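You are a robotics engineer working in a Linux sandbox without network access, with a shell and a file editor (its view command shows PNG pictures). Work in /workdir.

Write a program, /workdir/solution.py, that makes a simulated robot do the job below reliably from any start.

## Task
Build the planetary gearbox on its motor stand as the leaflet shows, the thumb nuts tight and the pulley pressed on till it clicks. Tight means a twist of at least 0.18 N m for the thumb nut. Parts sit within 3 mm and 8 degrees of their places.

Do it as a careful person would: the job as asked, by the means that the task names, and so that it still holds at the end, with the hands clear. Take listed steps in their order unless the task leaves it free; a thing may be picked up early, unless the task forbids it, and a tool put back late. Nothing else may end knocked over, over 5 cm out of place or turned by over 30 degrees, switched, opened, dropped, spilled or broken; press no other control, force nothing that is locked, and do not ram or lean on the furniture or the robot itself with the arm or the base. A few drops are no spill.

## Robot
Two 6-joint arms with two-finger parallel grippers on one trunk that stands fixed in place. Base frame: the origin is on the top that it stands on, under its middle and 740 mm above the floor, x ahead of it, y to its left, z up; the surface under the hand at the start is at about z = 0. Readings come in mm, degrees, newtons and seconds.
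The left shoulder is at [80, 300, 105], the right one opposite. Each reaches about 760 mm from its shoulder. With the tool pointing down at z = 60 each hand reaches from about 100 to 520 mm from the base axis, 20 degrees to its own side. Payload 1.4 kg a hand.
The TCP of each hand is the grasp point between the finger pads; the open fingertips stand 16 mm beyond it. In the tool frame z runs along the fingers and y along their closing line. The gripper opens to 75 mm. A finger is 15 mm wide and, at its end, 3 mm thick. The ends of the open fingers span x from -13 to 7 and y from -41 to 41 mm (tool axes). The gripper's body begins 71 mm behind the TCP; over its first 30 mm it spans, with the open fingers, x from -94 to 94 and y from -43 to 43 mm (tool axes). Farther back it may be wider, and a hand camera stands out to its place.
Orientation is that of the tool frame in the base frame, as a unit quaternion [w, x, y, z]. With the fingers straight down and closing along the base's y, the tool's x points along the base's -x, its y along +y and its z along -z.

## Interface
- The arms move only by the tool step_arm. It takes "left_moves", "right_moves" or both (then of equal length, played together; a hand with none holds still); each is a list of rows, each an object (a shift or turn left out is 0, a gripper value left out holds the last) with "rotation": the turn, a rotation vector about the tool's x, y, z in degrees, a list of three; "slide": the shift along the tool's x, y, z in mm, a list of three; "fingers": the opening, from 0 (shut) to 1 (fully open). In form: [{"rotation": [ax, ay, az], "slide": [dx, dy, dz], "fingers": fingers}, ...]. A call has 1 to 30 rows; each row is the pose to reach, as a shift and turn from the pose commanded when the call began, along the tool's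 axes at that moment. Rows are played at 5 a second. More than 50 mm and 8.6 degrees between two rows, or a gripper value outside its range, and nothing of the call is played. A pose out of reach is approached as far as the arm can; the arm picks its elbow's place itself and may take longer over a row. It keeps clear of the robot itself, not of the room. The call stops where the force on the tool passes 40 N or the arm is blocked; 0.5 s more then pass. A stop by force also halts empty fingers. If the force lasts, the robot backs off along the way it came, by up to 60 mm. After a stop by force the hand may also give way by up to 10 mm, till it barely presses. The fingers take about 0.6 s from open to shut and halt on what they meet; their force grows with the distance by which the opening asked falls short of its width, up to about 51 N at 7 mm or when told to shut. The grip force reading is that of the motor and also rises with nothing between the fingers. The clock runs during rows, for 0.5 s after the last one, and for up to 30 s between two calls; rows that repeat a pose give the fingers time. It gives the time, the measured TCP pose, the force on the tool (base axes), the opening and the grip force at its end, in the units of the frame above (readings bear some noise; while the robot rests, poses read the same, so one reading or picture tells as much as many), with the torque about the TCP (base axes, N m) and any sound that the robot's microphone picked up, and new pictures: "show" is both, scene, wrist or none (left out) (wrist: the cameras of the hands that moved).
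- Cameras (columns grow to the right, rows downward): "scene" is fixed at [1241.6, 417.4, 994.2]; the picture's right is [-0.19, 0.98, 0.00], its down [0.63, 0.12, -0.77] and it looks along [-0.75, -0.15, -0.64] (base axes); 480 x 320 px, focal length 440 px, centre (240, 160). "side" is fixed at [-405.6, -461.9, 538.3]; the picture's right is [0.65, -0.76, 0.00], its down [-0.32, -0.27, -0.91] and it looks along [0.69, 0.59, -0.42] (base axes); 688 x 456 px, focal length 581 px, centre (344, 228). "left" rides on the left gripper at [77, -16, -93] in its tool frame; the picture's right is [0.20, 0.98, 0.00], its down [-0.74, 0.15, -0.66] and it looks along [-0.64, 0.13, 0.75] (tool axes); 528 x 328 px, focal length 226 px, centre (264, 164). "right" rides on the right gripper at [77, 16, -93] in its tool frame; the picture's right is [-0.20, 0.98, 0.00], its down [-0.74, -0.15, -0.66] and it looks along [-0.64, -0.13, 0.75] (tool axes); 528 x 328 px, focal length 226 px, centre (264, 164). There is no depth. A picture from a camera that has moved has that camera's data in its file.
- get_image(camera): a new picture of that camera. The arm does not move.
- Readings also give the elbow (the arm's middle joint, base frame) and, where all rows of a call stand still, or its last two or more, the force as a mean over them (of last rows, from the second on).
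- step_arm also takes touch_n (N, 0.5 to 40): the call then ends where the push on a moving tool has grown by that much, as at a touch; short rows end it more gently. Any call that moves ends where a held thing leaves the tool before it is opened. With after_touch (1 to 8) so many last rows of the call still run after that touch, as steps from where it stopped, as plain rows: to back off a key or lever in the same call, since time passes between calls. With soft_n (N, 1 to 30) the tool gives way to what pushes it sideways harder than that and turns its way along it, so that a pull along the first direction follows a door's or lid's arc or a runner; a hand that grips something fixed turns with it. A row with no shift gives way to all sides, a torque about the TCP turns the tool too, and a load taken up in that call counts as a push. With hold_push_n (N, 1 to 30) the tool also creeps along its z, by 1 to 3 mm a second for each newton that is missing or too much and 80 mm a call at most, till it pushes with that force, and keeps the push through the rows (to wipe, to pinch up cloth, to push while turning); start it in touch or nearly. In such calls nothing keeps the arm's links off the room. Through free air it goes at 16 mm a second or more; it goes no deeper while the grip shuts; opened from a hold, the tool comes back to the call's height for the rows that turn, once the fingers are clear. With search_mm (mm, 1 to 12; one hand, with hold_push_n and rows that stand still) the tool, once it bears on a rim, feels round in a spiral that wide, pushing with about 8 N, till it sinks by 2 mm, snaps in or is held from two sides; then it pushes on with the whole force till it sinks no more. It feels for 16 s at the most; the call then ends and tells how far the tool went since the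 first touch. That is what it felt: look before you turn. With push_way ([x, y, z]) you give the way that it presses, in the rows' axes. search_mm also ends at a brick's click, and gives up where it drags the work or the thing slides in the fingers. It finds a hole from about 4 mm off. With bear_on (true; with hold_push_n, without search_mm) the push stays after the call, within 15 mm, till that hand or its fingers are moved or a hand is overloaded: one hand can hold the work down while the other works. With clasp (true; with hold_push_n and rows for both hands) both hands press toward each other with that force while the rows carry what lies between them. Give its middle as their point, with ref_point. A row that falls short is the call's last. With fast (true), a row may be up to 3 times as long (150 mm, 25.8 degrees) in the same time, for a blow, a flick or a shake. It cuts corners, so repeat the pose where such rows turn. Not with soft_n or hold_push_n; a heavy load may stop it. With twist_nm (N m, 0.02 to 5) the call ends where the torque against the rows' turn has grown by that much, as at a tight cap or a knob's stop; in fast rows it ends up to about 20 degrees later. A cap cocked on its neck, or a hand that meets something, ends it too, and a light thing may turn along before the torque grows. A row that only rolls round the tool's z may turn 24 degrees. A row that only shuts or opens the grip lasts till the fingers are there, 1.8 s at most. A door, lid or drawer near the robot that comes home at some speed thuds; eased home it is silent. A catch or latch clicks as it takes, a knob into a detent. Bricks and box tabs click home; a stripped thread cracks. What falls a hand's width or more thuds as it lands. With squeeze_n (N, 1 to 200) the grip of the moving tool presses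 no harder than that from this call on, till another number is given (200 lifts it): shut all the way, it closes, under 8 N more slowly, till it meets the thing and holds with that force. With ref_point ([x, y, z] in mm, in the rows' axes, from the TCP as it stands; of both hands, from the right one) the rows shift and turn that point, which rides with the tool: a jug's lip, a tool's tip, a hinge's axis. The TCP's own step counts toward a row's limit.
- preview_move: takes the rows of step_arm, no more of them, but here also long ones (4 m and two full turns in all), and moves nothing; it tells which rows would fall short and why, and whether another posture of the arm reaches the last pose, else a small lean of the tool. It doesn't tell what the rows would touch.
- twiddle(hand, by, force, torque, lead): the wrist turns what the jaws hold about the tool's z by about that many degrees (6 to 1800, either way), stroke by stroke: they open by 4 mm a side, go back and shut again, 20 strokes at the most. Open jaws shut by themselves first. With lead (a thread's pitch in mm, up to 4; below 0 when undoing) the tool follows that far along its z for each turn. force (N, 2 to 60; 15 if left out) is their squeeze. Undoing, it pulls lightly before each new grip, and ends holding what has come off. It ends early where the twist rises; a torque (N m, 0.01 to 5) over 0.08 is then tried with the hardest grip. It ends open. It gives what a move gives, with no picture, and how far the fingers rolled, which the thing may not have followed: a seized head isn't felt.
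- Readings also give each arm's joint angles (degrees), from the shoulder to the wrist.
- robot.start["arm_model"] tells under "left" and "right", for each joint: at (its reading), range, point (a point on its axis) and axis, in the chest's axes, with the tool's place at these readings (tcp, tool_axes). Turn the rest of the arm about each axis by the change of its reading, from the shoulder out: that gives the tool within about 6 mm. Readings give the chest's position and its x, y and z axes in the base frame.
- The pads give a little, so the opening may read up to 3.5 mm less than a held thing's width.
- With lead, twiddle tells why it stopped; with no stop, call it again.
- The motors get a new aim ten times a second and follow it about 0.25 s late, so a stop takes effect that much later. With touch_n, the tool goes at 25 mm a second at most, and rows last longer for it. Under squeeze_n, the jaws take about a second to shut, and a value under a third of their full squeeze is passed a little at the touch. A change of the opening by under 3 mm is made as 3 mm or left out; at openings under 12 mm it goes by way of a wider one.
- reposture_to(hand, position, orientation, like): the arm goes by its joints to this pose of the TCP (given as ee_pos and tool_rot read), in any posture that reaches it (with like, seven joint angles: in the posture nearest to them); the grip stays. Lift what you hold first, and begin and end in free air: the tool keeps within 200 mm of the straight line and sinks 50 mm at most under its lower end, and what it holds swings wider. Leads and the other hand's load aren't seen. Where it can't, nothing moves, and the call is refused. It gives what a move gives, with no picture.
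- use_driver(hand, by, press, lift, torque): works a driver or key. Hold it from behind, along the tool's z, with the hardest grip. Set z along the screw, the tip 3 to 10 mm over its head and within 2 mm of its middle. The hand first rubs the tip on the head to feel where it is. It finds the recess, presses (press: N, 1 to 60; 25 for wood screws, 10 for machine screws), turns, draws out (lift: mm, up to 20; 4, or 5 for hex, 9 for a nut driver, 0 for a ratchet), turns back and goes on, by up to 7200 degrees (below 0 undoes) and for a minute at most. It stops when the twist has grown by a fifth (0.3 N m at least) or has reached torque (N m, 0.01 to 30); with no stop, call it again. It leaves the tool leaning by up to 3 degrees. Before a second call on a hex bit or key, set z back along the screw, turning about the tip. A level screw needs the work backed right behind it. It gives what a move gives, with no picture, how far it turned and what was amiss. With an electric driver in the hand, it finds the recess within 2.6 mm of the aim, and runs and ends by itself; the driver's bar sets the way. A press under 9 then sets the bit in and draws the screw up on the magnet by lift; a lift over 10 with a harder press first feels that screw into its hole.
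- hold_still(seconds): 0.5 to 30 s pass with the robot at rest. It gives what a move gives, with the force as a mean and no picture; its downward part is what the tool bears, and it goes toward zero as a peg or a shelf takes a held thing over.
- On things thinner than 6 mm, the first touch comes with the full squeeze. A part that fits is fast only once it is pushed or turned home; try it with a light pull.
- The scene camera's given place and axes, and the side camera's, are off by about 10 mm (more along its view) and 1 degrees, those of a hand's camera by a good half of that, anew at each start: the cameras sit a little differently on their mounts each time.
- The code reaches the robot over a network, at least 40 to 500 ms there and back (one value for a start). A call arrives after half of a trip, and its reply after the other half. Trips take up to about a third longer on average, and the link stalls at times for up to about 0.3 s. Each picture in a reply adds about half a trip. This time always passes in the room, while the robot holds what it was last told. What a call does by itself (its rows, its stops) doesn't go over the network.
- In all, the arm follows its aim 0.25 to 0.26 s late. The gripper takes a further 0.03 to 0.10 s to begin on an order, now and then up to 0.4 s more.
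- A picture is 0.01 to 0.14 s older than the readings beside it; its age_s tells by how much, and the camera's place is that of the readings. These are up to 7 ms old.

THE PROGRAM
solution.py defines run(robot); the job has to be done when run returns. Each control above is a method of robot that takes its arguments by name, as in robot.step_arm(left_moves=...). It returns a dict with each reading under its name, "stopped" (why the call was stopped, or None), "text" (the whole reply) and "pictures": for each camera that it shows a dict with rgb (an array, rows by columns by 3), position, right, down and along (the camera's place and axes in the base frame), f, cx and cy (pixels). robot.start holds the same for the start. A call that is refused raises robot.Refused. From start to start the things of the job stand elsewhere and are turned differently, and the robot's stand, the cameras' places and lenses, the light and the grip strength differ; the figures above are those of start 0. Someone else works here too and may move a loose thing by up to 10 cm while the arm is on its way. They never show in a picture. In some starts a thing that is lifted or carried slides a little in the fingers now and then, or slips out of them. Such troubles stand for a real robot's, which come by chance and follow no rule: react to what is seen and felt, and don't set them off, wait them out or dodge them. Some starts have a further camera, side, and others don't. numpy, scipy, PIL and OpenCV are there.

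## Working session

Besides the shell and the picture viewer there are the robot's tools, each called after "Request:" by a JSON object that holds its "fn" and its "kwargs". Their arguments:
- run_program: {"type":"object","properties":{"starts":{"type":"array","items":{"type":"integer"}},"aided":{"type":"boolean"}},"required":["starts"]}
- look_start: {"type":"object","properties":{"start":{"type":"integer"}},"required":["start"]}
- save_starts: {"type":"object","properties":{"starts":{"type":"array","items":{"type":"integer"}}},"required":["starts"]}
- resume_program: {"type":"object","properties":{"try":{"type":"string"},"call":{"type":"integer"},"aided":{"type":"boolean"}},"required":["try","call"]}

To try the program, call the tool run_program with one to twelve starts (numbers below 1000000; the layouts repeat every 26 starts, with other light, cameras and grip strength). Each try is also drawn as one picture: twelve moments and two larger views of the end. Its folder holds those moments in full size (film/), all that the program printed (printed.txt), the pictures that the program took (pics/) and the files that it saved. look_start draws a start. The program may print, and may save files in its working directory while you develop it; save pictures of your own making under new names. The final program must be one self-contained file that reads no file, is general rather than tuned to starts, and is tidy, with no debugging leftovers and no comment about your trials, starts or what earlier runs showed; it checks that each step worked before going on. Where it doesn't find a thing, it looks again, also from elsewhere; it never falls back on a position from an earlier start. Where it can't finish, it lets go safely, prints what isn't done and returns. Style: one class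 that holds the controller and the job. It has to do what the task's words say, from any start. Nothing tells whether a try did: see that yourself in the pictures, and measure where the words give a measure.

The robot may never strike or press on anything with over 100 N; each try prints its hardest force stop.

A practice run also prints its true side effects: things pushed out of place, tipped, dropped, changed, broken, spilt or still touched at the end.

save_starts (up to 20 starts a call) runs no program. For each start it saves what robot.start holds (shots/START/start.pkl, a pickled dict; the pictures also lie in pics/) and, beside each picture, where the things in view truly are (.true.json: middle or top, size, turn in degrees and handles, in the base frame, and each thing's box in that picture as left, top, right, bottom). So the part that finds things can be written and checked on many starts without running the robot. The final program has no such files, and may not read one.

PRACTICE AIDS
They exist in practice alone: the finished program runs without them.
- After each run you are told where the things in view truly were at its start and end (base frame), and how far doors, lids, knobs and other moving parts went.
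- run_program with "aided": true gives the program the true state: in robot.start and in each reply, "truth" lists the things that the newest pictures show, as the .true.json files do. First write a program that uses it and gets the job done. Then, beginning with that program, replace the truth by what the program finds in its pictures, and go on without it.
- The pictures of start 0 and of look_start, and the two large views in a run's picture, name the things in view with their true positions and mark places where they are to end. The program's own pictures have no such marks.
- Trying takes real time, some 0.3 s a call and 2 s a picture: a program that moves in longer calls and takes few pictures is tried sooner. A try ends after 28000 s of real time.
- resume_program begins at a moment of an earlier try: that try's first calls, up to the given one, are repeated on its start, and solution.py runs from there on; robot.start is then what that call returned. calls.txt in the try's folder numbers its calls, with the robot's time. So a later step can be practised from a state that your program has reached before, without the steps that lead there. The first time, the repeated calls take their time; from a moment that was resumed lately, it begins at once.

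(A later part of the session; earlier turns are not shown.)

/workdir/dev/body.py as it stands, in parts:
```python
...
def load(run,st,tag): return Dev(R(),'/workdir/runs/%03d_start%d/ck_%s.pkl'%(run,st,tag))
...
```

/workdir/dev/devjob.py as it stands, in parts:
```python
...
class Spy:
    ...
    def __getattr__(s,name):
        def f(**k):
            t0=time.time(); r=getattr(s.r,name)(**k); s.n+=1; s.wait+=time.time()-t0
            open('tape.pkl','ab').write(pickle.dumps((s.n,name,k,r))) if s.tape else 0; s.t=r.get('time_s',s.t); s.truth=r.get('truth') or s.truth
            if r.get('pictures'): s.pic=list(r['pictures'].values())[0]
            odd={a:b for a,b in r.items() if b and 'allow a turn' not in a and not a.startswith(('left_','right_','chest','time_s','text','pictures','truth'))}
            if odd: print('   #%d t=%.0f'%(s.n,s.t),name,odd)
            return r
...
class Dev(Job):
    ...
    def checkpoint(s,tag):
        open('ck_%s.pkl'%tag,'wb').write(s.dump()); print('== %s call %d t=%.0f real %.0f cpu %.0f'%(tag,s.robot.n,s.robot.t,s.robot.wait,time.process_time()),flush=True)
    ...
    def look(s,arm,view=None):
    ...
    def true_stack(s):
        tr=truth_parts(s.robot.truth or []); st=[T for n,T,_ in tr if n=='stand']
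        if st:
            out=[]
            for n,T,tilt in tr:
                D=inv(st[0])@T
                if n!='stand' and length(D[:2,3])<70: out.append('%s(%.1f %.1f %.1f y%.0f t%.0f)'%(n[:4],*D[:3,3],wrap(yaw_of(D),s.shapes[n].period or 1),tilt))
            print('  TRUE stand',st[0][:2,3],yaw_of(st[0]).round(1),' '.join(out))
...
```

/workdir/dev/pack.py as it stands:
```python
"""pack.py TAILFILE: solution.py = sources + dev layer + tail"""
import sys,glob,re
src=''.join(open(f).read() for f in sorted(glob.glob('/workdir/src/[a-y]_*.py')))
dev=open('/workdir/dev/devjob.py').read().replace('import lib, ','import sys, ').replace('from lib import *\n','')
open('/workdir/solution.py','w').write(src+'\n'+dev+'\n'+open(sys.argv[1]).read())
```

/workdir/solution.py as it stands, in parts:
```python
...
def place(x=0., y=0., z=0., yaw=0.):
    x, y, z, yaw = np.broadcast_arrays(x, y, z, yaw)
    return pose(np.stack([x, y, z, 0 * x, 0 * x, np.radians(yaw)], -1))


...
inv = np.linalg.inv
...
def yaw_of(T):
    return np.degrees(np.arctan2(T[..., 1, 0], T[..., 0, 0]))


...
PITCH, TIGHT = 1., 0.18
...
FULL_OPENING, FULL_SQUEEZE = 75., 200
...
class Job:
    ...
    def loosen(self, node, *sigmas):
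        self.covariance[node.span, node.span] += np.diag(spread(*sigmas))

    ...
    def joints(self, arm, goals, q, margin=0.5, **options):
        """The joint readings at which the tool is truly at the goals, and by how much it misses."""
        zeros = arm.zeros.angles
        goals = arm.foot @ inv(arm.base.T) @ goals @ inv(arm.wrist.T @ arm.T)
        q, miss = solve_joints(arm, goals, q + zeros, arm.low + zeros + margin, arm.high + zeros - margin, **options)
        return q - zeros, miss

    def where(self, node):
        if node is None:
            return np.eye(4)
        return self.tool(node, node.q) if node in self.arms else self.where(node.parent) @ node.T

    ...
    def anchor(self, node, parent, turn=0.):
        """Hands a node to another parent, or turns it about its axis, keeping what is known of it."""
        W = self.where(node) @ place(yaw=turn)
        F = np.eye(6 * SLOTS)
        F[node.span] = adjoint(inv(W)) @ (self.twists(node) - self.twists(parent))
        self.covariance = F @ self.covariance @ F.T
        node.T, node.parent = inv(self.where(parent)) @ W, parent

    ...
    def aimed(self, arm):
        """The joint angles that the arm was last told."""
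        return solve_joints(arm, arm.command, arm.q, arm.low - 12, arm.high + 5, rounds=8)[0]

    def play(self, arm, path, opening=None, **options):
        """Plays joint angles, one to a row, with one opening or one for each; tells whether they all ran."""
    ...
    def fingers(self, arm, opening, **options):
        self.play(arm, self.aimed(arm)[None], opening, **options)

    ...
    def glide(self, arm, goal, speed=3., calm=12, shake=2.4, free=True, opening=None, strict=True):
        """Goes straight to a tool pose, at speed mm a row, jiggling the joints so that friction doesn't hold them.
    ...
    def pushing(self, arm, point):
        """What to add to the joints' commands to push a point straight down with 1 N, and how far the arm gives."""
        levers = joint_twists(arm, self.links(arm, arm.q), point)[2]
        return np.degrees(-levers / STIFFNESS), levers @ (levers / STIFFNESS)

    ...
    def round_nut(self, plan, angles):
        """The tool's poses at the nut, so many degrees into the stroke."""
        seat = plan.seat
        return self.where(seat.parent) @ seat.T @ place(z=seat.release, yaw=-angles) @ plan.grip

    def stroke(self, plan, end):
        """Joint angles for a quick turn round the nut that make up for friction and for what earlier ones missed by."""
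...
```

```bash
cd /workdir && for s in 30 31; do grep -v "head pan" runs/039_start$s/printed.txt | grep -E -B5 -A2 "twists" | grep -E "stroke|twists|TRUE" | sed -E 's/TRUE stand.*(nut\([^)]*\)).*/TRUE \1/' | cut -c1-230; done
```

```text
    #558 stroke 188 [-0.9 -0.6  1. ]  true [([253.0, 210.0, 61.0], 40.0, 0)]
    #560 stroke 0 [-0.5 -0.4 -1.3]  true [([253.0, 210.0, 61.0], 40.0, 0)]
    #562 stroke 150 [-0.5  0.4 -0.2]  true [([253.0, 210.0, 61.0], 40.0, 0)]
    #569 twists [0.0, 0.07, 0.21, 0.41] friction [0.12 0.12 0.11 0.11 0.12 0.12 0.12 0.13 0.13]  true [([253.0, 210.0, 61.0], 40.0, 0)]
  TRUE stand [261.04 216.75] -140.0 carr(-0.4 -0.5 79.0 y58 t0) sun(-0.1 -0.2 61.0 y0 t0) plan(14.3 -26.6 84.0 y-14 t0) plan(-29.3 0.8 61.0 y13 t0) plan(16.1 25.3 84.0 y-13 t0) ring(-0.7 0.8 56.0 y-0 t0) gear(0.2 0.3 75.0 y57 t0) 
    #633 stroke 0 [-0.8 -0.5  0.5]  true [([253.0, 210.0, 61.0], 40.0, 0)]
    #635 stroke 240 [-0.2 -0.1  0. ]  true [([252.0, 210.0, 61.0], 40.0, 0)]
    #637 stroke 0 [-0.9 -0.2 -0.6]  true [([252.0, 210.0, 61.0], 40.0, 0)]
    #639 stroke 150 [ 0.3  0.4 -0.4]  true [([252.0, 211.0, 61.0], 41.0, 0)]
    #648 twists [0.0, 0.12, 0.09, 0.14, 0.24, 0.34] friction [0.22 0.2  0.18 0.15 0.15 0.18 0.2  0.22 0.24]  true [([252.0, 211.0, 61.0], 41.0, 0)]
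  TRUE stand [260.04 217.75] -140.0 carr(-0.4 -0.3 79.0 y59 t0) sun(-0.9 0.4 61.0 y1 t0) plan(14.3 -26.6 84.0 y-13 t0) plan(-29.3 0.8 61.0 y14 t0) plan(15.3 26.0 84.0 y-12 t0) ring(-0.7 0.8 56.0 y-0 t0) gear(0.3 0.2 75.0 y58 t0) c
    #716 stroke 240 [-0.4  0.2 -0.3]  true [([252.0, 210.0, 61.0], 41.0, 0)]
    #718 stroke 0 [-0.9  0.3 -0.5]  true [([252.0, 210.0, 61.0], 41.0, 0)]
    #720 stroke 150 [ 0.6 -1.  -0.5]  true [([252.0, 210.0, 61.0], 40.0, 0)]
    #730 twists [0.0, -0.02, 0.07, 0.16, 0.22, 0.26, 0.28] friction [0.21 0.19 0.17 0.14 0.15 0.18 0.2  0.22 0.24]  true [([252.0, 210.0, 61.0], 40.0, 0)]
  TRUE stand [260.04 216.75] -140.0 carr(0.3 -1.0 79.0 y59 t0) sun(-0.1 -0.2 61.0 y0 t0) plan(15.0 -27.3 84.0 y-13 t0) plan(-30.0 0.0 61.0 y14 t0) plan(15.4 24.6 84.0 y-12 t0) ring(-0.6 -0.6 56.0 y-0 t0) gear(0.3 -1.1 75.0 y57 t0)
    #516 stroke 0 [-0.4  1.  -1.2]  true [([351.0, 149.0, 61.0], -93.0, 0)]
    #518 stroke 180 [-0.1 -1.4  0.5]  true [([351.0, 148.0, 61.0], -93.0, 0)]
    #520 stroke 0 [-0.2 -0.6  3.1]  true [([351.0, 148.0, 61.0], -93.0, 0)]
    #522 stroke 150 [ 0.  -0.1  1. ]  true [([351.0, 148.0, 61.0], -93.0, 0)]
    #531 twists [0.0, 0.17, 0.19, 0.22, 0.24, 0.32] friction [0.12 0.12 0.12 0.12 0.12 0.12 0.12 0.12 0.12]  true [([351.0, 148.0, 61.0], -93.0, 0)]
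  TRUE stand [350.45 137.51] 87.0 carr(1.1 0.2 79.0 y-60 t0) sun(0.5 -0.5 61.0 y1 t0) plan(16.1 26.3 61.0 y14 t0) plan(16.1 26.3 84.0 y-15 t0) plan(-28.6 -0.0 84.0 y-15 t0) ring(1.5 -0.3 80.0 y0 t0) gear(1.1 0.2 75.0 y-60 t0) carr
    #599 stroke 220 [0.7 0.4 1. ]  true [([351.0, 150.0, 61.0], -93.0, 0)]
    #601 stroke 0 [-1.7 -0.2 -0.1]  true [([351.0, 150.0, 61.0], -93.0, 0)]
    #603 stroke 188 [-1.  -1.8 -0.5]  true [([351.0, 151.0, 61.0], -93.0, 0)]
    #605 stroke 0 [-0.   0.7  0. ]  true [([351.0, 151.0, 61.0], -93.0, 0)]
    #607 stroke 150 [ 0.3 -0.9 -0.1]  true [([351.0, 151.0, 61.0], -93.0, 0)]
    #616 twists [0.0, 0.12, 0.22, 0.07, 0.32, 0.41] friction [0.13 0.13 0.13 0.13 0.12 0.12 0.12 0.12 0.12]  true [([351.0, 151.0, 61.0], -94.0, 0)]
  TRUE stand [350.27 140.53] 86.0 carr(1.0 1.0 79.0 y-59 t0) sun(0.5 0.3 61.0 y1 t0) plan(15.7 26.4 61.0 y14 t0) plan(15.7 26.4 84.0 y-14 t0) plan(-28.6 0.3 84.0 y-15 t0) ring(0.3 0.4 80.0 y0 t0) gear(1.2 0.1 75.0 y-60 t0) carr(1.
    #688 stroke 0 [-0.4  0.5 -0.7]  true [([348.0, 152.0, 61.0], -96.0, 0)]
    #690 stroke 188 [-1.5 -0.  -0.3]  true [([348.0, 152.0, 61.0], -97.0, 0)]
    #692 stroke 0 [ 0.2 -0.8  0.2]  true [([348.0, 152.0, 61.0], -97.0, 0)]
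    #694 stroke 150 [ 0.6 -2.9  0.2]  true [([348.0, 152.0, 61.0], -97.0, 0)]
    #701 twists [0.0, 0.14, 0.26, 0.33] friction [0.12 0.12 0.11 0.11 0.12 0.12 0.12 0.12 0.12]  true [([348.0, 152.0, 61.0], -97.0, 0)]
  TRUE stand [346.72 141.58] 83.0 carr(1.3 0.7 79.0 y-59 t0) sun(0.3 0.8 61.0 y1 t0) plan(15.3 26.8 61.0 y14 t0) plan(15.3 26.8 84.0 y-14 t0) plan(-28.8 0.2 84.0 y-15 t0) ring(-0.1 0.7 80.0 y0 t0) gear(0.4 0.7 75.0 y-60 t0) carr(0
```

```bash
cd /workdir && grep "TRUE stand" runs/039_start30/printed.txt | tail -5 | sed -E 's/(carr|plan|ring|gear|sun)\([^)]*\)//g' | cut -c1-300; cat dev/tail_full.py | head -60; python3 - <<'E'
import json,glob
f=glob.glob('/workdir/shots/3/pics/*scene.true.json')[0]
for t in json.load(open(f))['things']:
    if 'nut' in t['name']: print(t)
E
```

```text
  TRUE stand [260.04 217.75] -140.0             outp(-0.3 -0.5 98.0 y59 t0) cove(-0.2 -0.5 105.0 y1 t0)
  TRUE stand [260.04 216.75] -140.0             outp(-0.2 -1.9 98.0 y59 t0) cove(-0.2 -0.4 105.0 y0 t0)
  TRUE stand [260.04 216.75] -140.0             outp(-0.3 -0.5 98.0 y59 t0) cove(-0.2 -0.4 105.0 y0 t0) bear(0.6 -0.9 110.0 y0 t0)
  TRUE stand [260.04 216.75] -140.0             outp(0.4 -1.1 98.0 y59 t0) cove(-0.2 -0.4 105.0 y0 t0) bear(0.6 -0.9 110.0 y0 t0)
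  TRUE stand [260.04 216.75] -140.0             outp(0.4 -1.1 98.0 y59 t0) cove(-0.2 -0.4 105.0 y0 t0) bear(0.6 -0.9 110.0 y0 t0)
class Dropper(Dev):
    done=set()
    def drop(s,arm,when):
        k=len(s.built)
        if (k+s.phase)%3==when and k not in s.done:
            s.done.add(k); print('  DROP',arm.load.kind,when,s.where(arm.load)[:3,3]); s.fingers(arm,min(arm.width+10,75)); s.play(arm,s.aimed(arm)[None].repeat(3,0)); s.fingers(arm,0)
            print('  landed',[(t['name'],t['centre'],t['tilt']) for t in s.robot.get_image(camera=arm.side)['truth'] if length(np.array(t['centre'][:2])-s.where(arm.load)[:2,3])<70])
            if s.slipped(arm): raise RuntimeError('test drop')
    def grasp(s,plan):
        Dev.grasp(s,plan)
        if (len(s.built)+s.phase)%3==0 and len(s.built) not in s.done: s.raise_by(plan.arm,45)
        s.drop(plan.arm,0)
    def bring(s,arm,seat): Dev.bring(s,arm,seat); s.drop(arm,1)
    def line_up(s,arm,seat): Dev.line_up(s,arm,seat); s.drop(arm,2)
class Skew(Dev):
    def square_up(s):
        if not hasattr(s,'skewed'): s.skewed=1; s.heading=yaw_of(s.stand.T)+17
        s.true_stack(); Dev.square_up(s); s.true_stack()
def run(robot):
    global LIMIT
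    st=int(os.getcwd().split('start')[-1]); j=(Dropper if st>=2600 else Skew if st%2 else Dev)(robot); j.t0=time.time(); j.phase=st%3
    if st>=2600: LIMIT=4500
    try: j.run()
    except Exception: traceback.print_exc(file=sys.stdout,limit=-3); j.checkpoint('end')
    j.true_stack(); print('END built',len(j.built)-1,'real %.0f'%(time.time()-j.t0))
```

```bash
cd /workdir && grep -h -o '"name": "[^"]*"' shots/*/pics/*.true.json | sort | uniq -c; grep -l "thumb nut" shots/*/pics/*.true.json | head -3; grep -c "nut(" runs/039_start*/printed.txt; grep -h "TRUE" runs/039_start*/printed.txt | grep -o "nut([^)]*)" | sort | uniq -c | sort -rn | head
```

```text
    104 "name": "ball bearing"
    104 "name": "gearbox cover"
    104 "name": "gearbox motor stand"
    104 "name": "geared carrier plate"
    100 "name": "output plate"
    208 "name": "planet carrier"
    620 "name": "planet gear"
    208 "name": "ring gear"
    104 "name": "sun gear"
      8 "name": "thumb nut"
shots/11/pics/000_left.true.json
shots/11/pics/000_right.true.json
shots/11/pics/000_scene.true.json
runs/039_start30/printed.txt:1
runs/039_start31/printed.txt:1
runs/039_start34/printed.txt:1
runs/039_start35/printed.txt:1
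runs/039_start37/printed.txt:1
runs/039_start40/printed.txt:1
runs/039_start42/printed.txt:1
runs/039_start44/printed.txt:1
runs/039_start48/printed.txt:5
runs/039_start49/printed.txt:1
runs/039_start50/printed.txt:1
runs/039_start55/printed.txt:1
      4 nut(58.5 0.2 110.0 y0 t0)
```

```bash
cd /workdir && cat > dev/tail_040.py <<'E'
class Test(Dev):
    def grasp(s,plan):
        Dev.grasp(s,plan)
        if plan.part.kind=='sun' and plan.direct and s.st in (53,62) and not hasattr(s,'flipped'):
            s.flipped=1; print('  FLIP'); s.anchor(plan.part,plan.arm,30)
    def tighten(s,plan):
        r=Dev.tighten(s,plan)
        if r>1.1*TIGHT and len(s.built)==17 and s.st%2==0:
            arm=plan.arm
            for shut in 0,1:
                s.play(arm,s.stroke(plan,plan.span/2-27),plan.opening,fast=True)
                s.glide(arm,s.round_nut(plan,plan.angle),speed=12,calm=8)
                if shut: s.fingers(arm,0,squeeze_n=FULL_SQUEEZE)
                axis,start=s.where(plan.seat.parent)@plan.seat.T,s.where(arm)
                push=16*s.pushing(arm,axis[:3,3])[0]*shut
                path=s.joints(arm,axis@place(yaw=-(2. if shut else 4.)*np.arange(10 if shut else 4))@inv(axis)@start,arm.q)[0]+push
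                s.play(arm,np.array([arm.q+push/2,path[0]])); out=[]
                for q in path[1:]:
                    s.play(arm,q[None]); out.append('%.1f:%.2f'%(-yaw_of(s.where(arm)@inv(start)),s.reply[arm.side+'_moment'][2]))
                    if s.reply[arm.side+'_moment'][2]>0.55: break
                print('  KNEE',shut,' '.join(out))
                if shut: s.play(arm,np.array([(s.aimed(arm)+arm.q)/2,arm.q,arm.q]),[0,0,plan.opening])
                plan.angle-=yaw_of(s.where(arm)@inv(start))
            s.loosen(s.stand,1,1,0,0,0,3); s.look(arm); s.true_stack()
        return r
def run(robot):
    j=Test(robot); j.t0=time.time(); j.st=int(os.getcwd().split('start')[-1])
    try: j.run()
    except Exception: traceback.print_exc(file=sys.stdout,limit=-3); j.checkpoint('end')
    j.true_stack(); print('END built',len(j.built)-1,'real %.0f'%(time.time()-j.t0))
E
python3 - <<'E'
import re
s=open('/workdir/dev/devjob.py').read()
s=s.replace("if b and 'allow a turn' not in a and","if b and 'allow a turn' not in a and 'so far' not in a and")
open('/workdir/dev/devjob.py','w').write(s)
E
(OMP_NUM_THREADS=1 python3 dev/mock.py 1 11 & OMP_NUM_THREADS=1 python3 dev/mock.py 17 6; wait) 2>&1 | cut -c1-400; python3 dev/pack.py dev/tail_040.py && python3 -m py_compile solution.py && cp -r src src_040
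```

```text
== layout 17 built 19 sim 1286 calls 459 cpu 55 carr:l0 sun:l10 plan:l0 plan:l0 plan:l0 ring:l10 gear:l0 carr:l0 plan:l0 plan:l0 plan:r0* plan:l0 ring:l10 outp:l0 cove:l10 nut:l10 left tilt 10 span 115 nut:l0 left tilt 10 span 225 nut:l0 left tilt 0 span 240 bear:l10 pull:l10
== layout 1 built 19 sim 1310 calls 457 cpu 62 carr:l0 sun:l10 plan:l0 plan:l0 plan:l0 ring:l10 gear:l-15 carr:l0 plan:l20 plan:r0* plan:l0 plan:r0* plan:l0 ring:l10 outp:l0 cove:l0 nut:l0 left tilt 10 span 215 nut:l0 left tilt 10 span 220 nut:l0 left tilt 10 span 220 bear:l0 pull:l-15
== layout 6 built 19 sim 1338 calls 468 cpu 66 carr:l30 sun:l10 plan:l0 plan:l0 plan:l0 ring:l10 gear:l0 carr:l45*(18) carr:l0 plan:l0 plan:l0 plan:l-15*(19) plan:l0 ring:l20 outp:l0 cove:l10 nut:l0 left tilt 10 span 220 nut:l0 left tilt 10 span 220 nut:l30 left tilt 10 span 220 bear:r10* bear:l10 pull:l0
== layout 11 built 19 sim 1282 calls 456 cpu 59 carr:l0 sun:r10 plan:l0 plan:l0 plan:l10 ring:l10 gear:l0 carr:l0 plan:r-15 plan:r20 plan:r20 ring:l10 outp:r20 cove:r20 nut:l10 left tilt 10 span 140 nut:l0 left tilt 10 span 220 nut:r10 left tilt 10 span 190 bear:l10 pull:l10
```

Request:
{"fn": "run_program", "kwargs": {"starts": [49,37,52,53,54,58,59,62,64,65,67,69], "aided": true}}

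```text
start 49: the program ran to its end; ended at 1884 s after 849 calls; force stops 0; side effects: none; picture: runs/040_start49/film.png
truly, at the start (base frame, mm): gearbox motor stand middle [362.0, 30.0, 61.0], turned -28.0 degrees; planet carrier middle [671.0, 55.0, 12.0], turned -79.0 degrees; sun gear middle [-32.0, -100.0, 7.0], turned -176.0 degrees; planet gear middle [314.0, -119.0, 7.0], turned -166.0 degrees; planet gear middle [297.0, -182.0, 7.0], turned -171.0 degrees; planet gear middle [211.0, 103.0, 7.0], turned 89.0 degrees; ring gear middle [528.0, -73.0, 12.0], turned -180.0 degrees; geared carrier plate middle [639.0, 273.0, 12.0], turned 169.0 degrees; planet carrier middle [756.0, -46.0, 12.0], turned 96.0 degrees; planet gear middle [149.0, 187.0, 7.0], turned 67.0 degrees; planet gear middle [184.0, 17.0, 7.0], turned 175.0 degrees; planet gear middle [251.0, 221.0, 7.0], turned -21.0 degrees; ring gear middle [541.0, 67.0, 12.0], turned -180.0 degrees; output plate middle [384.0, 195.0, 18.0], turned 151.0 degrees; gearbox cover middle [192.0, -83.0, 7.0], turned -178.0 degrees; ball bearing middle [-97.0, -8.0, 5.0], turned -51.0 degrees
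truly, at the end (base frame, mm): gearbox motor stand middle [363.0, 30.0, 61.0], turned -28.0 degrees; planet carrier middle [372.0, 33.0, 68.0], turned 89.0 degrees; sun gear middle [373.0, 25.0, 68.0], turned -88.0 degrees; planet gear middle [346.0, 10.0, 91.0], turned -146.0 degrees; planet gear middle [398.0, 10.0, 91.0], turned 2.0 degrees; planet gear middle [346.0, 12.0, 68.0], turned -13.0 degrees; ring gear middle [378.0, 28.0, 93.0], turned -149.0 degrees; geared carrier plate middle [372.0, 33.0, 87.0], turned 88.0 degrees; planet carrier middle [372.0, 33.0, 91.0], turned 90.0 degrees; planet gear middle [372.0, 55.0, 91.0], turned 2.0 degrees; planet gear middle [398.0, 10.0, 68.0], turned -60.0 degrees; planet gear middle [372.0, 55.0, 68.0], turned -87.0 degrees; ring gear middle [378.0, 28.0, 68.0], turned -148.0 degrees; output plate middle [372.0, 33.0, 116.0], turned 90.0 degrees; gearbox cover middle [372.0, 19.0, 111.0], turned 92.0 degrees; ball bearing middle [372.0, 25.0, 114.0], turned -50.0 degrees
  #813 press [2.8, -2.7, 31.7] [374.2  24.  127.6]  
    #814 press [-1.2, 1.3, 30.6] [374.5  24.2 127.1]  
    #815 press [-3.5, 3.8, 32.6] [373.6  23.5 126.8]  
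   look 288 BAD ['planet 0.30 c1.00 s0 e0.3 x1.3', 'planet 0.29 c1.00 s0 e0.2 x1.2']
    #818 pushed [-0.03  0.2   0.3  -0.35 -0.13  0.  ] true [ 0.21 -0.5   0.   -0.45]
  TRUE stand [372.27  25.07] 152.0 carr(0.6 -0.2 56.0 y57 t0) sun(-0.7 -0.3 61.0 y0 t0) plan(16.1 25.6 84.0 y-13 t0) plan(-29.8 1.2 84.0 y-15 t0) plan(17.1 23.9 61.0 y0 t0) ring(-0.3 0.3 80.0 y-1 t0) gear(0.7 -0.1 75.0 y56 t0) carr(0.4 -0.3 79.0 y58 t0) plan(14.3 -26.3 84.0 y14 t1) plan(-29.8 1.2 61.0 y13 t0) plan(13.4 -26.8 61.0 y-14 t0) ring(-0.4 0.4 56.0 y-0 t0) outp(0.4 -0.3 98.0 y58 t0) cove(0.6 -0.1 105.0 y0 t0) bear(0.2 0.2 110.0 y0 t0)
== 18 call 818 t=1820 real 8960 cpu 226
  grasp pulley left at [74. 84.] cost 1.1 tilt 15 direct True q [ 73.  11. 116.  66.  82.  28.]
    width 37.8 inhand [ 0.45 -0.18 -0.21  0.31 -0.04  0.01]
    #832 line up [-0.47 -1.15 15.9  -0.23 -0.19  0.04] 
    #834 line up [ 1.16  1.02 19.16  0.45 -0.22  0.13] 
    #836 line up [ 0.34 -0.2  17.36  0.08 -0.19 -0.22] 
    #837 sink 9.4 [ 0.65  0.06  9.3  -0.13 -0.21 -0.04] 
    #838 sink 6.0 [-0.84 -0.01  7.05 -0.28  0.24  0.02] 
    #840 press [-1.2, 0.2, 16.6] [371.3  29.2 136. ]  
   #841 t=1870 step_arm {'heard': 'snap'}
    #841 press [-0.7, 0.0, 24.3] [370.7  30.4 131.4]  
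    #843 seen [ 0.67 -0.34 -0.55 -0.32 -0.42  0.1 ] 
    #847 free [ 0.52 -0.27 -0.21 -0.05 -0.48  0.09] 
  TRUE stand [372.27  25.07] 152.0 carr(0.6 -0.2 56.0 y57 t0) sun(-0.7 -0.3 61.0 y0 t0) plan(16.1 25.6 84.0 y-13 t0) plan(-29.8 1.2 84.0 y-15 t0) plan(17.1 23.9 61.0 y0 t0) ring(-0.3 0.3 80.0 y-1 t0) gear(0.7 -0.1 75.0 y56 t0) carr(0.4 -0.3 79.0 y58 t0) plan(14.3 -26.3 84.0 y-15 t0) plan(-29.8 1.2 61.0 y13 t0) plan(14.3 -26.3 61.0 y-14 t0) ring(-0.4 0.4 56.0 y-0 t0) outp(0.4 -0.3 98.0 y58 t0) cove(0.6 -0.1 105.0 y0 t0) bear(0.2 0.2 110.0 y0 t0)
== 19 call 847 t=1877 real 9290 cpu 229
The gearbox is built.
  TRUE stand [372.27  25.07] 152.0 carr(0.6 -0.2 56.0 y57 t0) sun(-0.7 -0.3 61.0 y0 t0) plan(16.1 25.6 84.0 y-13 t0) plan(-29.8 1.2 84.0 y-15 t0) plan(17.1 23.9 61.0 y0 t0) ring(-0.3 0.3 80.0 y-1 t0) gear(0.7 -0.1 75.0 y56 t0) carr(0.4 -0.3 79.0 y58 t0) plan(14.3 -26.3 84.0 y-15 t0) plan(-29.8 1.2 61.0 y13 t0) plan(14.3 -26.3 61.0 y-14 t0) ring(-0.4 0.4 56.0 y-0 t0) outp(0.4 -0.3 98.0 y58 t0) cove(0.6 -0.1 105.0 y0 t0) bear(0.2 0.2 110.0 y0 t0)
END built 19 real 9565

start 37: the program ran to its end; ended at 1659 s after 680 calls; force stops 0; side effects: none; picture: runs/040_start37/film.png
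truly, at the start (base frame, mm): gearbox motor stand middle [328.0, 76.0, 61.0], turned -60.0 degrees; planet carrier middle [323.0, 580.0, 12.0], turned -21.0 degrees; sun gear middle [203.0, -378.0, 7.0], turned 97.0 degrees; planet gear middle [235.0, -65.0, 7.0], turned -139.0 degrees; planet gear middle [187.0, -129.0, 7.0], turned -132.0 degrees; planet gear middle [353.0, -363.0, 7.0], turned -173.0 degrees; ring gear middle [381.0, 241.0, 12.0], turned -90.0 degrees; geared carrier plate middle [188.0, 311.0, 12.0], turned 170.0 degrees; planet carrier middle [289.0, 371.0, 12.0], turned 72.0 degrees; planet gear middle [143.0, 23.0, 7.0], turned 29.0 degrees; planet gear middle [509.0, -43.0, 7.0], turned 69.0 degrees; planet gear middle [116.0, -181.0, 7.0], turned -52.0 degrees; ring gear middle [115.0, 138.0, 12.0], turned -10.0 degrees; output plate middle [187.0, 501.0, 18.0], turned -167.0 degrees; gearbox cover middle [475.0, -179.0, 7.0], turned 175.0 degrees; ball bearing middle [306.0, -74.0, 5.0], turned 154.0 degrees
truly, at the end (base frame, mm): gearbox motor stand middle [329.0, 77.0, 61.0], turned -60.0 degrees; planet carrier middle [338.0, 73.0, 91.0], turned 60.0 degrees; sun gear middle [334.0, 67.0, 68.0], turned 59.0 degrees; planet gear middle [349.0, 41.0, 68.0], turned 179.0 degrees; planet gear middle [349.0, 93.0, 68.0], turned -59.0 degrees; planet gear middle [349.0, 93.0, 91.0], turned -90.0 degrees; ring gear middle [340.0, 67.0, 68.0], turned -180.0 degrees; planet carrier middle [338.0, 61.0, 68.0], turned -60.0 degrees; planet gear middle [304.0, 67.0, 68.0], turned 62.0 degrees; planet gear middle [349.0, 41.0, 91.0], turned -120.0 degrees; planet gear middle [304.0, 67.0, 91.0], turned 90.0 degrees; ring gear middle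 [341.0, 67.0, 93.0], turned 180.0 degrees; output plate middle [338.0, 60.0, 116.0], turned -60.0 degrees; gearbox cover middle [341.0, 67.0, 111.0], turned 180.0 degrees; ball bearing middle [306.0, -74.0, 5.0], turned 154.0 degrees; thumb nut middle [392.0, 68.0, 117.0], turned -58.0 degrees
 approached as far as the arm can': "row 2 (row 2: the arm would meet the robot's body; short by 5.0 mm and 3.0 degrees)"}
Step 17 (nut): the arm was stopped: None.
    #667 settle [14.1   2.    8.56 -0.14  4.18 -0.25] 
    #669 settle [10.55  1.03  6.73 -0.03  3.08  0.18] 
    #671 settle [ 5.93  0.75  4.03 -0.13  2.02 -0.17] 
  TRUE stand [334.25  67.91] 120.0 carr(-1.2 0.7 79.0 y-60 t0) sun(-0.7 0.7 61.0 y-1 t0) plan(-30.7 0.7 61.0 y14 t0) plan(14.4 -25.3 61.0 y-14 t0) plan(14.4 -25.3 84.0 y-15 t0) ring(-0.4 1.1 56.0 y0 t0) gear(-0.9 0.2 75.0 y-60 t0) carr(-0.4 0.2 56.0 y-60 t0) plan(14.3 26.7 61.0 y-13 t0) plan(-30.7 0.7 84.0 y-15 t0) plan(14.3 26.7 84.0 y-15 t0) ring(-0.9 0.2 80.0 y-0 t0) outp(-1.2 0.7 98.0 y-60 t0) cove(-0.9 0.2 105.0 y-0 t0)
== fail7 call 671 t=1638 real 6042 cpu 168
Step 17 (nut): the hand does not settle over the nut.
   #675 t=1648 step_arm {'right hand out of reach, approached as far as the arm can': "row 13 (row 13: the arm would meet the robot's body; short by 23.0 mm and 8.0 degrees)"}
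  TRUE stand [334.25  67.91] 120.0 carr(-1.2 0.7 79.0 y-60 t0) sun(-0.7 0.7 61.0 y-1 t0) plan(-30.7 0.7 61.0 y14 t0) plan(14.4 -25.3 61.0 y-14 t0) plan(14.4 -25.3 84.0 y-15 t0) ring(-0.4 1.1 56.0 y0 t0) gear(-0.9 0.2 75.0 y-60 t0) carr(-0.4 0.2 56.0 y-60 t0) plan(14.3 26.7 61.0 y-13 t0) plan(-30.7 0.7 84.0 y-15 t0) plan(14.3 26.7 84.0 y-15 t0) ring(-0.9 0.2 80.0 y-0 t0) outp(-1.2 0.7 98.0 y-60 t0) cove(-0.9 0.2 105.0 y-0 t0)
== fail8 call 675 t=1648 real 6050 cpu 170
Step 17 (nut): the arm was stopped: None.
  TRUE stand [334.25  67.91] 120.0 carr(-1.2 0.7 79.0 y-60 t0) sun(-0.7 0.7 61.0 y-1 t0) plan(-30.7 0.7 61.0 y14 t0) plan(14.4 -25.3 61.0 y-14 t0) plan(14.4 -25.3 84.0 y-15 t0) ring(-0.4 1.1 56.0 y0 t0) gear(-0.9 0.2 75.0 y-60 t0) carr(-0.4 0.2 56.0 y-60 t0) plan(14.3 26.7 61.0 y-13 t0) plan(-30.7 0.7 84.0 y-15 t0) plan(14.3 26.7 84.0 y-15 t0) ring(-0.9 0.2 80.0 y-0 t0) outp(-1.2 0.7 98.0 y-60 t0) cove(-0.9 0.2 105.0 y-0 t0)
== end call 678 t=1652 real 6055 cpu 170
Not done: nut, bearing, pulley.
  TRUE stand [334.25  67.91] 120.0 carr(-1.2 0.7 79.0 y-60 t0) sun(-0.7 0.7 61.0 y-1 t0) plan(-30.7 0.7 61.0 y14 t0) plan(14.4 -25.3 61.0 y-14 t0) plan(14.4 -25.3 84.0 y-15 t0) ring(-0.4 1.1 56.0 y0 t0) gear(-0.9 0.2 75.0 y-60 t0) carr(-0.4 0.2 56.0 y-60 t0) plan(14.3 26.7 61.0 y-13 t0) plan(-30.7 0.7 84.0 y-15 t0) plan(14.3 26.7 84.0 y-15 t0) ring(-0.9 0.2 80.0 y-0 t0) outp(-1.2 0.7 98.0 y-60 t0) cove(-0.9 0.2 105.0 y-0 t0)
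END built 16 real 6258

start 52: the program ran to its end; ended at 1511 s after 750 calls; force stops 0; side effects: none; picture: runs/040_start52/film.png
truly, at the start (base frame, mm): gearbox motor stand middle [256.0, 202.0, 61.0], turned 69.0 degrees; planet carrier middle [101.0, 621.0, 12.0], turned 119.0 degrees; sun gear middle [295.0, -263.0, 7.0], turned 133.0 degrees; planet gear middle [190.0, -99.0, 7.0], turned -130.0 degrees; planet gear middle [288.0, 81.0, 7.0], turned -3.0 degrees; planet gear middle [339.0, -35.0, 7.0], turned -12.0 degrees; ring gear middle [330.0, 415.0, 12.0], turned -86.0 degrees; geared carrier plate middle [30.0, 448.0, 12.0], turned 177.0 degrees; planet carrier middle [327.0, 621.0, 12.0], turned -120.0 degrees; planet gear middle [312.0, -169.0, 7.0], turned 52.0 degrees; planet gear middle [190.0, 72.0, 7.0], turned -56.0 degrees; planet gear middle [428.0, -135.0, 7.0], turned 46.0 degrees; ring gear middle [192.0, 378.0, 12.0], turned -88.0 degrees; output plate middle [176.0, 501.0, 18.0], turned -160.0 degrees; gearbox cover middle [430.0, 125.0, 7.0], turned -17.0 degrees; ball bearing middle [422.0, 7.0, 5.0], turned -82.0 degrees
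truly, at the end (base frame, mm): gearbox motor stand middle [251.0, 201.0, 61.0], turned 67.0 degrees; planet carrier middle [258.0, 217.0, 68.0], turned 68.0 degrees; sun gear middle [255.0, 210.0, 68.0], turned -168.0 degrees; planet gear middle [272.0, 186.0, 91.0], turned 157.0 degrees; planet gear middle [273.0, 187.0, 68.0], turned -55.0 degrees; planet gear middle [225.0, 206.0, 68.0], turned -57.0 degrees; ring gear middle [251.0, 216.0, 68.0], turned -53.0 degrees; geared carrier plate middle [257.0, 217.0, 87.0], turned 68.0 degrees; planet carrier middle [247.0, 209.0, 91.0], turned -172.0 degrees; planet gear middle [266.0, 238.0, 91.0], turned 67.0 degrees; planet gear middle [266.0, 238.0, 68.0], turned 66.0 degrees; planet gear middle [225.0, 206.0, 91.0], turned 35.0 degrees; ring gear middle [251.0, 215.0, 93.0], turned -53.0 degrees; output plate middle [247.0, 209.0, 116.0], turned -172.0 degrees; gearbox cover middle [251.0, 215.0, 111.0], turned -53.0 degrees; thumb nut middle [220.0, 257.0, 117.0], turned -63.0 degrees
  -0.52]
   look 240 BAD ['planet 0.28 c1.00 s1 e0.2 x1.3']
    #710 free [ 0.09 -0.19  5.68  1.21  2.03 -0.01] true [-0.88  0.3   3.   -0.33]
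    #717 press [0.3, 0.9, 16.2] [255.5 208.9 135.3]  
    #718 press [0.1, 0.6, 23.8] [255.9 209.5 133.8]  
    #719 press [0.1, 0.7, 28.6] [255.1 209.8 130.7]  
    #720 press [-0.7, 2.1, 31.1] [255.2 209.6 130.5]  
    #721 press [-0.1, 1.0, 34.5] [255.4 209.8 130.4]  
    #724 pushed [-0.16  0.04 -0.45 -0.06 -0.25  0.  ] true [-0.88  0.3   0.   -0.4 ]
  TRUE stand [255.1  210.67] -113.0 carr(0.5 0.3 56.0 y-59 t0) sun(0.7 0.2 61.0 y5 t0) plan(15.7 26.1 84.0 y-15 t0) plan(14.8 25.7 61.0 y13 t0) plan(16.1 -25.9 61.0 y11 t0) ring(-0.1 -0.2 56.0 y0 t0) gear(0.9 -0.6 75.0 y-59 t0) carr(0.8 -0.4 79.0 y-59 t0) plan(-29.4 -0.6 84.0 y15 t0) plan(-29.4 -0.6 61.0 y14 t0) plan(16.1 -25.9 84.0 y13 t0) ring(0.9 0.2 80.0 y0 t0) outp(0.8 -0.4 98.0 y-59 t0) cove(0.9 0.2 105.0 y0 t0) bear(1.0 -0.8 110.0 y0 t0)
== 18 call 724 t=1465 real 7042 cpu 191
  grasp pulley left at [73. 62.] cost 0.9 tilt 0 direct True q [ 77.  -1. 125.  55.  89.  58.]
    width 38.8 inhand [ 0.52 -0.08  0.12 -0.06 -0.17  0.54]
    #738 line up [ 0.02  0.19 17.62  0.08  0.17  0.38] 
    #739 sink 9.6 [-0.29 -0.33  9.91 -0.07  0.1  -0.2 ] 
    #740 sink 6.0 [ 0.19 -0.17  5.81 -0.16 -0.11 -0.08] 
   #742 t=1500 step_arm {'heard': 'snap'}
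    #742 press [-0.3, 3.0, 14.9] [252.9 208.4 137. ]  
    #744 seen [-0.09 -0.34 -0.08 -0.01 -0.03  0.18] 
    #748 free [-0.01 -0.52 -0.28  0.14  0.01  0.33] 
  TRUE stand [255.1  210.67] -113.0 carr(0.5 0.3 56.0 y-59 t0) sun(0.7 0.2 61.0 y5 t0) plan(16.1 25.2 84.0 y-15 t0) plan(14.8 25.7 61.0 y13 t0) plan(16.1 -25.9 61.0 y11 t0) ring(-0.1 -0.2 56.0 y0 t0) gear(0.9 -0.6 75.0 y-59 t0) carr(0.8 -0.4 79.0 y-59 t0) plan(-29.4 -0.6 84.0 y15 t0) plan(-29.4 -0.6 61.0 y14 t0) plan(16.1 -25.9 84.0 y13 t0) ring(0.9 0.2 80.0 y0 t0) outp(0.8 -0.4 98.0 y-59 t0) cove(0.9 0.2 105.0 y0 t0) bear(1.0 -0.8 110.0 y0 t0)
== 19 call 748 t=1507 real 7204 cpu 195
The gearbox is built.
  TRUE stand [255.1  210.67] -113.0 carr(0.5 0.3 56.0 y-59 t0) sun(0.7 0.2 61.0 y5 t0) plan(16.1 25.2 84.0 y-15 t0) plan(14.8 25.7 61.0 y13 t0) plan(16.1 -25.9 61.0 y11 t0) ring(-0.1 -0.2 56.0 y0 t0) gear(0.9 -0.6 75.0 y-59 t0) carr(0.8 -0.4 79.0 y-59 t0) plan(-29.4 -0.6 84.0 y15 t0) plan(-29.4 -0.6 61.0 y14 t0) plan(16.1 -25.9 84.0 y13 t0) ring(0.9 0.2 80.0 y0 t0) outp(0.8 -0.4 98.0 y-59 t0) cove(0.9 0.2 105.0 y0 t0) bear(1.0 -0.8 110.0 y0 t0)
END built 19 real 7442

start 53: the program ran to its end; ended at 1957 s after 832 calls; force stops 0; side effects: none; picture: runs/040_start53/film.png
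truly, at the start (base frame, mm): gearbox motor stand middle [331.0, 153.0, 61.0], turned 114.0 degrees; planet carrier middle [253.0, 536.0, 12.0], turned 26.0 degrees; sun gear middle [206.0, 160.0, 7.0], turned 91.0 degrees; planet gear middle [135.0, -35.0, 7.0], turned -115.0 degrees; planet gear middle [149.0, -220.0, 7.0], turned -5.0 degrees; planet gear middle [449.0, -128.0, 7.0], turned 22.0 degrees; ring gear middle [473.0, 332.0, 12.0], turned -104.0 degrees; geared carrier plate middle [418.0, 656.0, 12.0], turned -168.0 degrees; planet carrier middle [386.0, 472.0, 12.0], turned 170.0 degrees; planet gear middle [325.0, 299.0, 7.0], turned -119.0 degrees; planet gear middle [121.0, 42.0, 7.0], turned -85.0 degrees; planet gear middle [494.0, -19.0, 7.0], turned -109.0 degrees; ring gear middle [257.0, 397.0, 12.0], turned -179.0 degrees; output plate middle [244.0, 664.0, 18.0], turned 148.0 degrees; gearbox cover middle [385.0, -25.0, 7.0], turned -87.0 degrees; ball bearing middle [49.0, -90.0, 5.0], turned -70.0 degrees
truly, at the end (base frame, mm): gearbox motor stand middle [321.0, 166.0, 61.0], turned 105.0 degrees; planet carrier middle [326.0, 174.0, 68.0], turned -14.0 degrees; sun gear middle [318.0, 176.0, 68.0], turned -72.0 degrees; planet gear middle [297.0, 154.0, 68.0], turned 14.0 degrees; planet gear middle [347.0, 169.0, 91.0], turned 164.0 degrees; planet gear middle [297.0, 155.0, 91.0], turned -166.0 degrees; ring gear middle [323.0, 180.0, 93.0], turned -135.0 degrees; geared carrier plate middle [316.0, 183.0, 87.0], turned 106.0 degrees; planet carrier middle [316.0, 184.0, 91.0], turned 106.0 degrees; planet gear middle [310.0, 204.0, 68.0], turned -137.0 degrees; planet gear middle [310.0, 205.0, 91.0], turned -135.0 degrees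; ring gear middle [312.0, 177.0, 68.0], turned -15.0 degrees; output plate middle [325.0, 175.0, 116.0], turned -14.0 degrees; gearbox cover middle [312.0, 178.0, 111.0], turned -15.0 degrees; ball bearing middle [318.0, 176.0, 114.0], turned 0.0 degrees; thumb nut middle [262.0, 191.0, 117.0], turned -36.0 degrees
0.8 61.0 y13 t0) plan(-29.8 0.4 84.0 y-15 t0) ring(0.8 -0.2 56.0 y0 t0) outp(0.4 0.3 98.0 y-59 t0) cove(-0.2 0.0 105.0 y0 t0) bear(0.1 -0.3 110.0 y0 t0)
== 18 call 783 t=1845 real 7826 cpu 190
  grasp pulley right at [ 353. -226.] cost 8.8 tilt 10 direct False q [ 15.   9. 113.  46.  90.   3.]
    width 38.2 inhand [ 0.17 -0.15  0.23 -0.06  0.01  0.45]
  grasp pulley left at [142.  11.] cost 1.4 tilt 10 direct True q [ 73.   9. 113.  49.  91.  -4.]
    width 38.4 inhand [ 0.54  0.3  -0.84 -0.07 -0.09 -0.14]
   look 279 BAD ['planet 0.20 c1.00 s1 e0.3 x1.3', 'planet 0.29 c1.00 s1 e0.2 x1.2']
   look 280 BAD ['planet 0.15 c1.00 s0 e0.3 x1.3', 'planet 0.25 c1.00 s1 e0.2 x1.2']
    #816 line up [-0.42  0.66 16.6   0.1   0.13  0.21] 
   look 281 BAD ['planet 0.16 c1.00 s0 e0.3 x1.3', 'planet 0.25 c1.00 s1 e0.2 x1.2']
    #818 line up [-1.08 -0.21 18.36  0.07  0.03 -0.06] 
   look 282 BAD ['planet 0.17 c1.00 s0 e0.3 x1.3', 'planet 0.23 c1.00 s1 e0.2 x1.2']
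    #820 line up [-0.03 -0.41 18.84  0.1   0.05 -0.16] 
    #821 sink 10.0 [-0.28  0.32 10.11  0.18  0.02 -0.32] 
    #822 sink 6.0 [ 0.2  -0.51  7.73 -0.09 -0.13 -0.13] 
   #824 t=1944 step_arm {'heard': 'snap'}
    #824 press [0.8, -1.4, 18.1] [320.6 181.3 136.5]  
   look 283 BAD ['planet 0.13 c1.00 s0 e0.3 x1.5', 'planet 0.28 c1.00 s1 e0.2 x1.3']
    #826 seen [ 0.38  0.25 -0.27  0.17 -0.27 -0.33] 
   look 284 BAD ['planet 0.18 c1.00 s0 e0.3 x1.3', 'planet 0.26 c1.00 s1 e0.2 x1.2']
    #830 free [ 0.26  0.3  -0.28 -0.12  0.33 -0.03] 
  TRUE stand [318.28 176.14] -75.0 carr(0.4 0.3 56.0 y-59 t0) sun(0.1 -0.3 61.0 y3 t0) plan(15.9 -26.3 61.0 y14 t0) plan(14.3 25.9 84.0 y14 t0) plan(14.9 -26.0 84.0 y14 t0) ring(0.7 -0.1 80.0 y0 t0) gear(0.3 -0.3 75.0 y-59 t0) carr(-0.7 -0.0 79.0 y-59 t0) plan(15.3 25.6 61.0 y-15 t0) plan(-29.1 -0.8 61.0 y13 t0) plan(-30.0 -0.5 84.0 y-15 t0) ring(0.8 -0.2 56.0 y0 t0) outp(-0.8 -0.4 98.0 y-59 t0) cove(-0.2 0.0 105.0 y0 t0) bear(0.1 -0.3 110.0 y0 t0)
== 19 call 830 t=1952 real 8097 cpu 198
The gearbox is built.
  TRUE stand [318.28 176.14] -75.0 carr(0.4 0.3 56.0 y-59 t0) sun(0.1 -0.3 61.0 y3 t0) plan(15.9 -26.3 61.0 y14 t0) plan(14.3 25.9 84.0 y14 t0) plan(14.9 -26.0 84.0 y14 t0) ring(0.7 -0.1 80.0 y0 t0) gear(0.3 -0.3 75.0 y-59 t0) carr(-0.7 -0.0 79.0 y-59 t0) plan(15.3 25.6 61.0 y-15 t0) plan(-29.1 -0.8 61.0 y13 t0) plan(-30.0 -0.5 84.0 y-15 t0) ring(0.8 -0.2 56.0 y0 t0) outp(-0.8 -0.4 98.0 y-59 t0) cove(-0.2 0.0 105.0 y0 t0) bear(0.1 -0.3 110.0 y0 t0)
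END built 19 real 8342

start 54: the program ran to its end; ended at 1718 s after 840 calls; force stops 0; side effects: none; picture: runs/040_start54/film.png
truly, at the start (base frame, mm): gearbox motor stand middle [379.0, 89.0, 61.0], turned 87.0 degrees; planet carrier middle [192.0, 438.0, 12.0], turned 76.0 degrees; sun gear middle [584.0, -141.0, 7.0], turned 101.0 degrees; planet gear middle [169.0, 296.0, 7.0], turned -22.0 degrees; planet gear middle [315.0, -96.0, 7.0], turned 72.0 degrees; planet gear middle [185.0, -106.0, 7.0], turned 16.0 degrees; ring gear middle [448.0, 252.0, 12.0], turned -19.0 degrees; geared carrier plate middle [465.0, 469.0, 12.0], turned -38.0 degrees; planet carrier middle [297.0, 508.0, 12.0], turned -111.0 degrees; planet gear middle [424.0, -109.0, 7.0], turned 44.0 degrees; planet gear middle [249.0, -54.0, 7.0], turned 164.0 degrees; planet gear middle [303.0, -216.0, 7.0], turned -168.0 degrees; ring gear middle [274.0, 246.0, 12.0], turned -95.0 degrees; output plate middle [311.0, 398.0, 18.0], turned 171.0 degrees; gearbox cover middle [467.0, -325.0, 7.0], turned -89.0 degrees; ball bearing middle [261.0, 84.0, 5.0], turned 169.0 degrees
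truly, at the end (base frame, mm): gearbox motor stand middle [379.0, 93.0, 61.0], turned 87.0 degrees; planet carrier middle [380.0, 111.0, 68.0], turned 86.0 degrees; sun gear middle [379.0, 103.0, 68.0], turned 85.0 degrees; planet gear middle [382.0, 133.0, 91.0], turned 27.0 degrees; planet gear middle [352.0, 90.0, 68.0], turned -121.0 degrees; planet gear middle [382.0, 133.0, 68.0], turned -35.0 degrees; ring gear middle [375.0, 107.0, 93.0], turned -34.0 degrees; geared carrier plate middle [386.0, 99.0, 87.0], turned -35.0 degrees; planet carrier middle [373.0, 100.0, 91.0], turned -154.0 degrees; planet gear middle [405.0, 86.0, 91.0], turned 58.0 degrees; planet gear middle [404.0, 87.0, 68.0], turned 177.0 degrees; planet gear middle [353.0, 90.0, 91.0], turned -152.0 degrees; ring gear middle [386.0, 106.0, 68.0], turned -154.0 degrees; output plate middle [380.0, 110.0, 116.0], turned 86.0 degrees; gearbox cover middle [375.0, 107.0, 111.0], turned -33.0 degrees; ball bearing middle [380.0, 103.0, 114.0], turned -156.0 degrees
  #819 t=1670 step_arm {'head pan, tilt': [3.6, 55.8]}
   #821 t=1675 step_arm {'head pan, tilt': [3.6, 55.8]}
    #822 line up [ 0.03 -0.64 18.09 -0.26 -0.1  -0.31] 
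   #823 t=1679 step_arm {'head pan, tilt': [3.6, 55.8]}
    #824 line up [-1.43  0.42 14.91 -0.05  0.   -0.03] 
   #825 t=1684 step_arm {'head pan, tilt': [3.6, 55.8]}
    #826 line up [-0.41  0.81 15.69  0.22  0.05 -0.25] 
   #827 t=1687 step_arm {'head pan, tilt': [3.6, 55.8]}
    #827 sink 7.7 [ 2.78 -0.48 14.83  0.17 -0.94  0.07] 
   #828 t=1694 step_arm {'head pan, tilt': [3.6, 55.8]}
    #828 wriggle [-0.53 -0.34 13.17  0.13  0.64 -0.62] 
   #829 t=1700 step_arm {'head pan, tilt': [3.6, 55.8]}
    #829 wriggle [-1.09 -0.68 10.7  -0.46  0.84 -0.54] 
   #830 t=1703 step_arm {'head pan, tilt': [3.6, 55.8]}
    #830 sink 6.0 [-0.01 -0.66  6.79 -0.01  0.01  0.06] 
   #831 t=1704 step_arm {'head pan, tilt': [3.6, 55.8]}
   #832 t=1706 step_arm {'head pan, tilt': [3.6, 55.8], 'heard': 'snap'}
    #832 press [-2.7, -2.7, 11.9] [374.3  99.6 136.6]  
   #833 t=1707 step_arm {'head pan, tilt': [3.6, 55.8]}
    #834 seen [ 0.55 -0.88  0.97 -0.11 -0.04 -0.13] 
   #835 t=1708 step_arm {'head pan, tilt': [3.6, 55.8]}
   #836 t=1710 step_arm {'head pan, tilt': [3.6, 55.8]}
   #837 t=1712 step_arm {'head pan, tilt': [3.6, 55.8]}
   look 286 BAD ['planet 0.14 c1.00 s0 e0.2 x1.4']
    #838 free [-0.01 -0.91 -0.   -0.07 -0.48 -0.19] 
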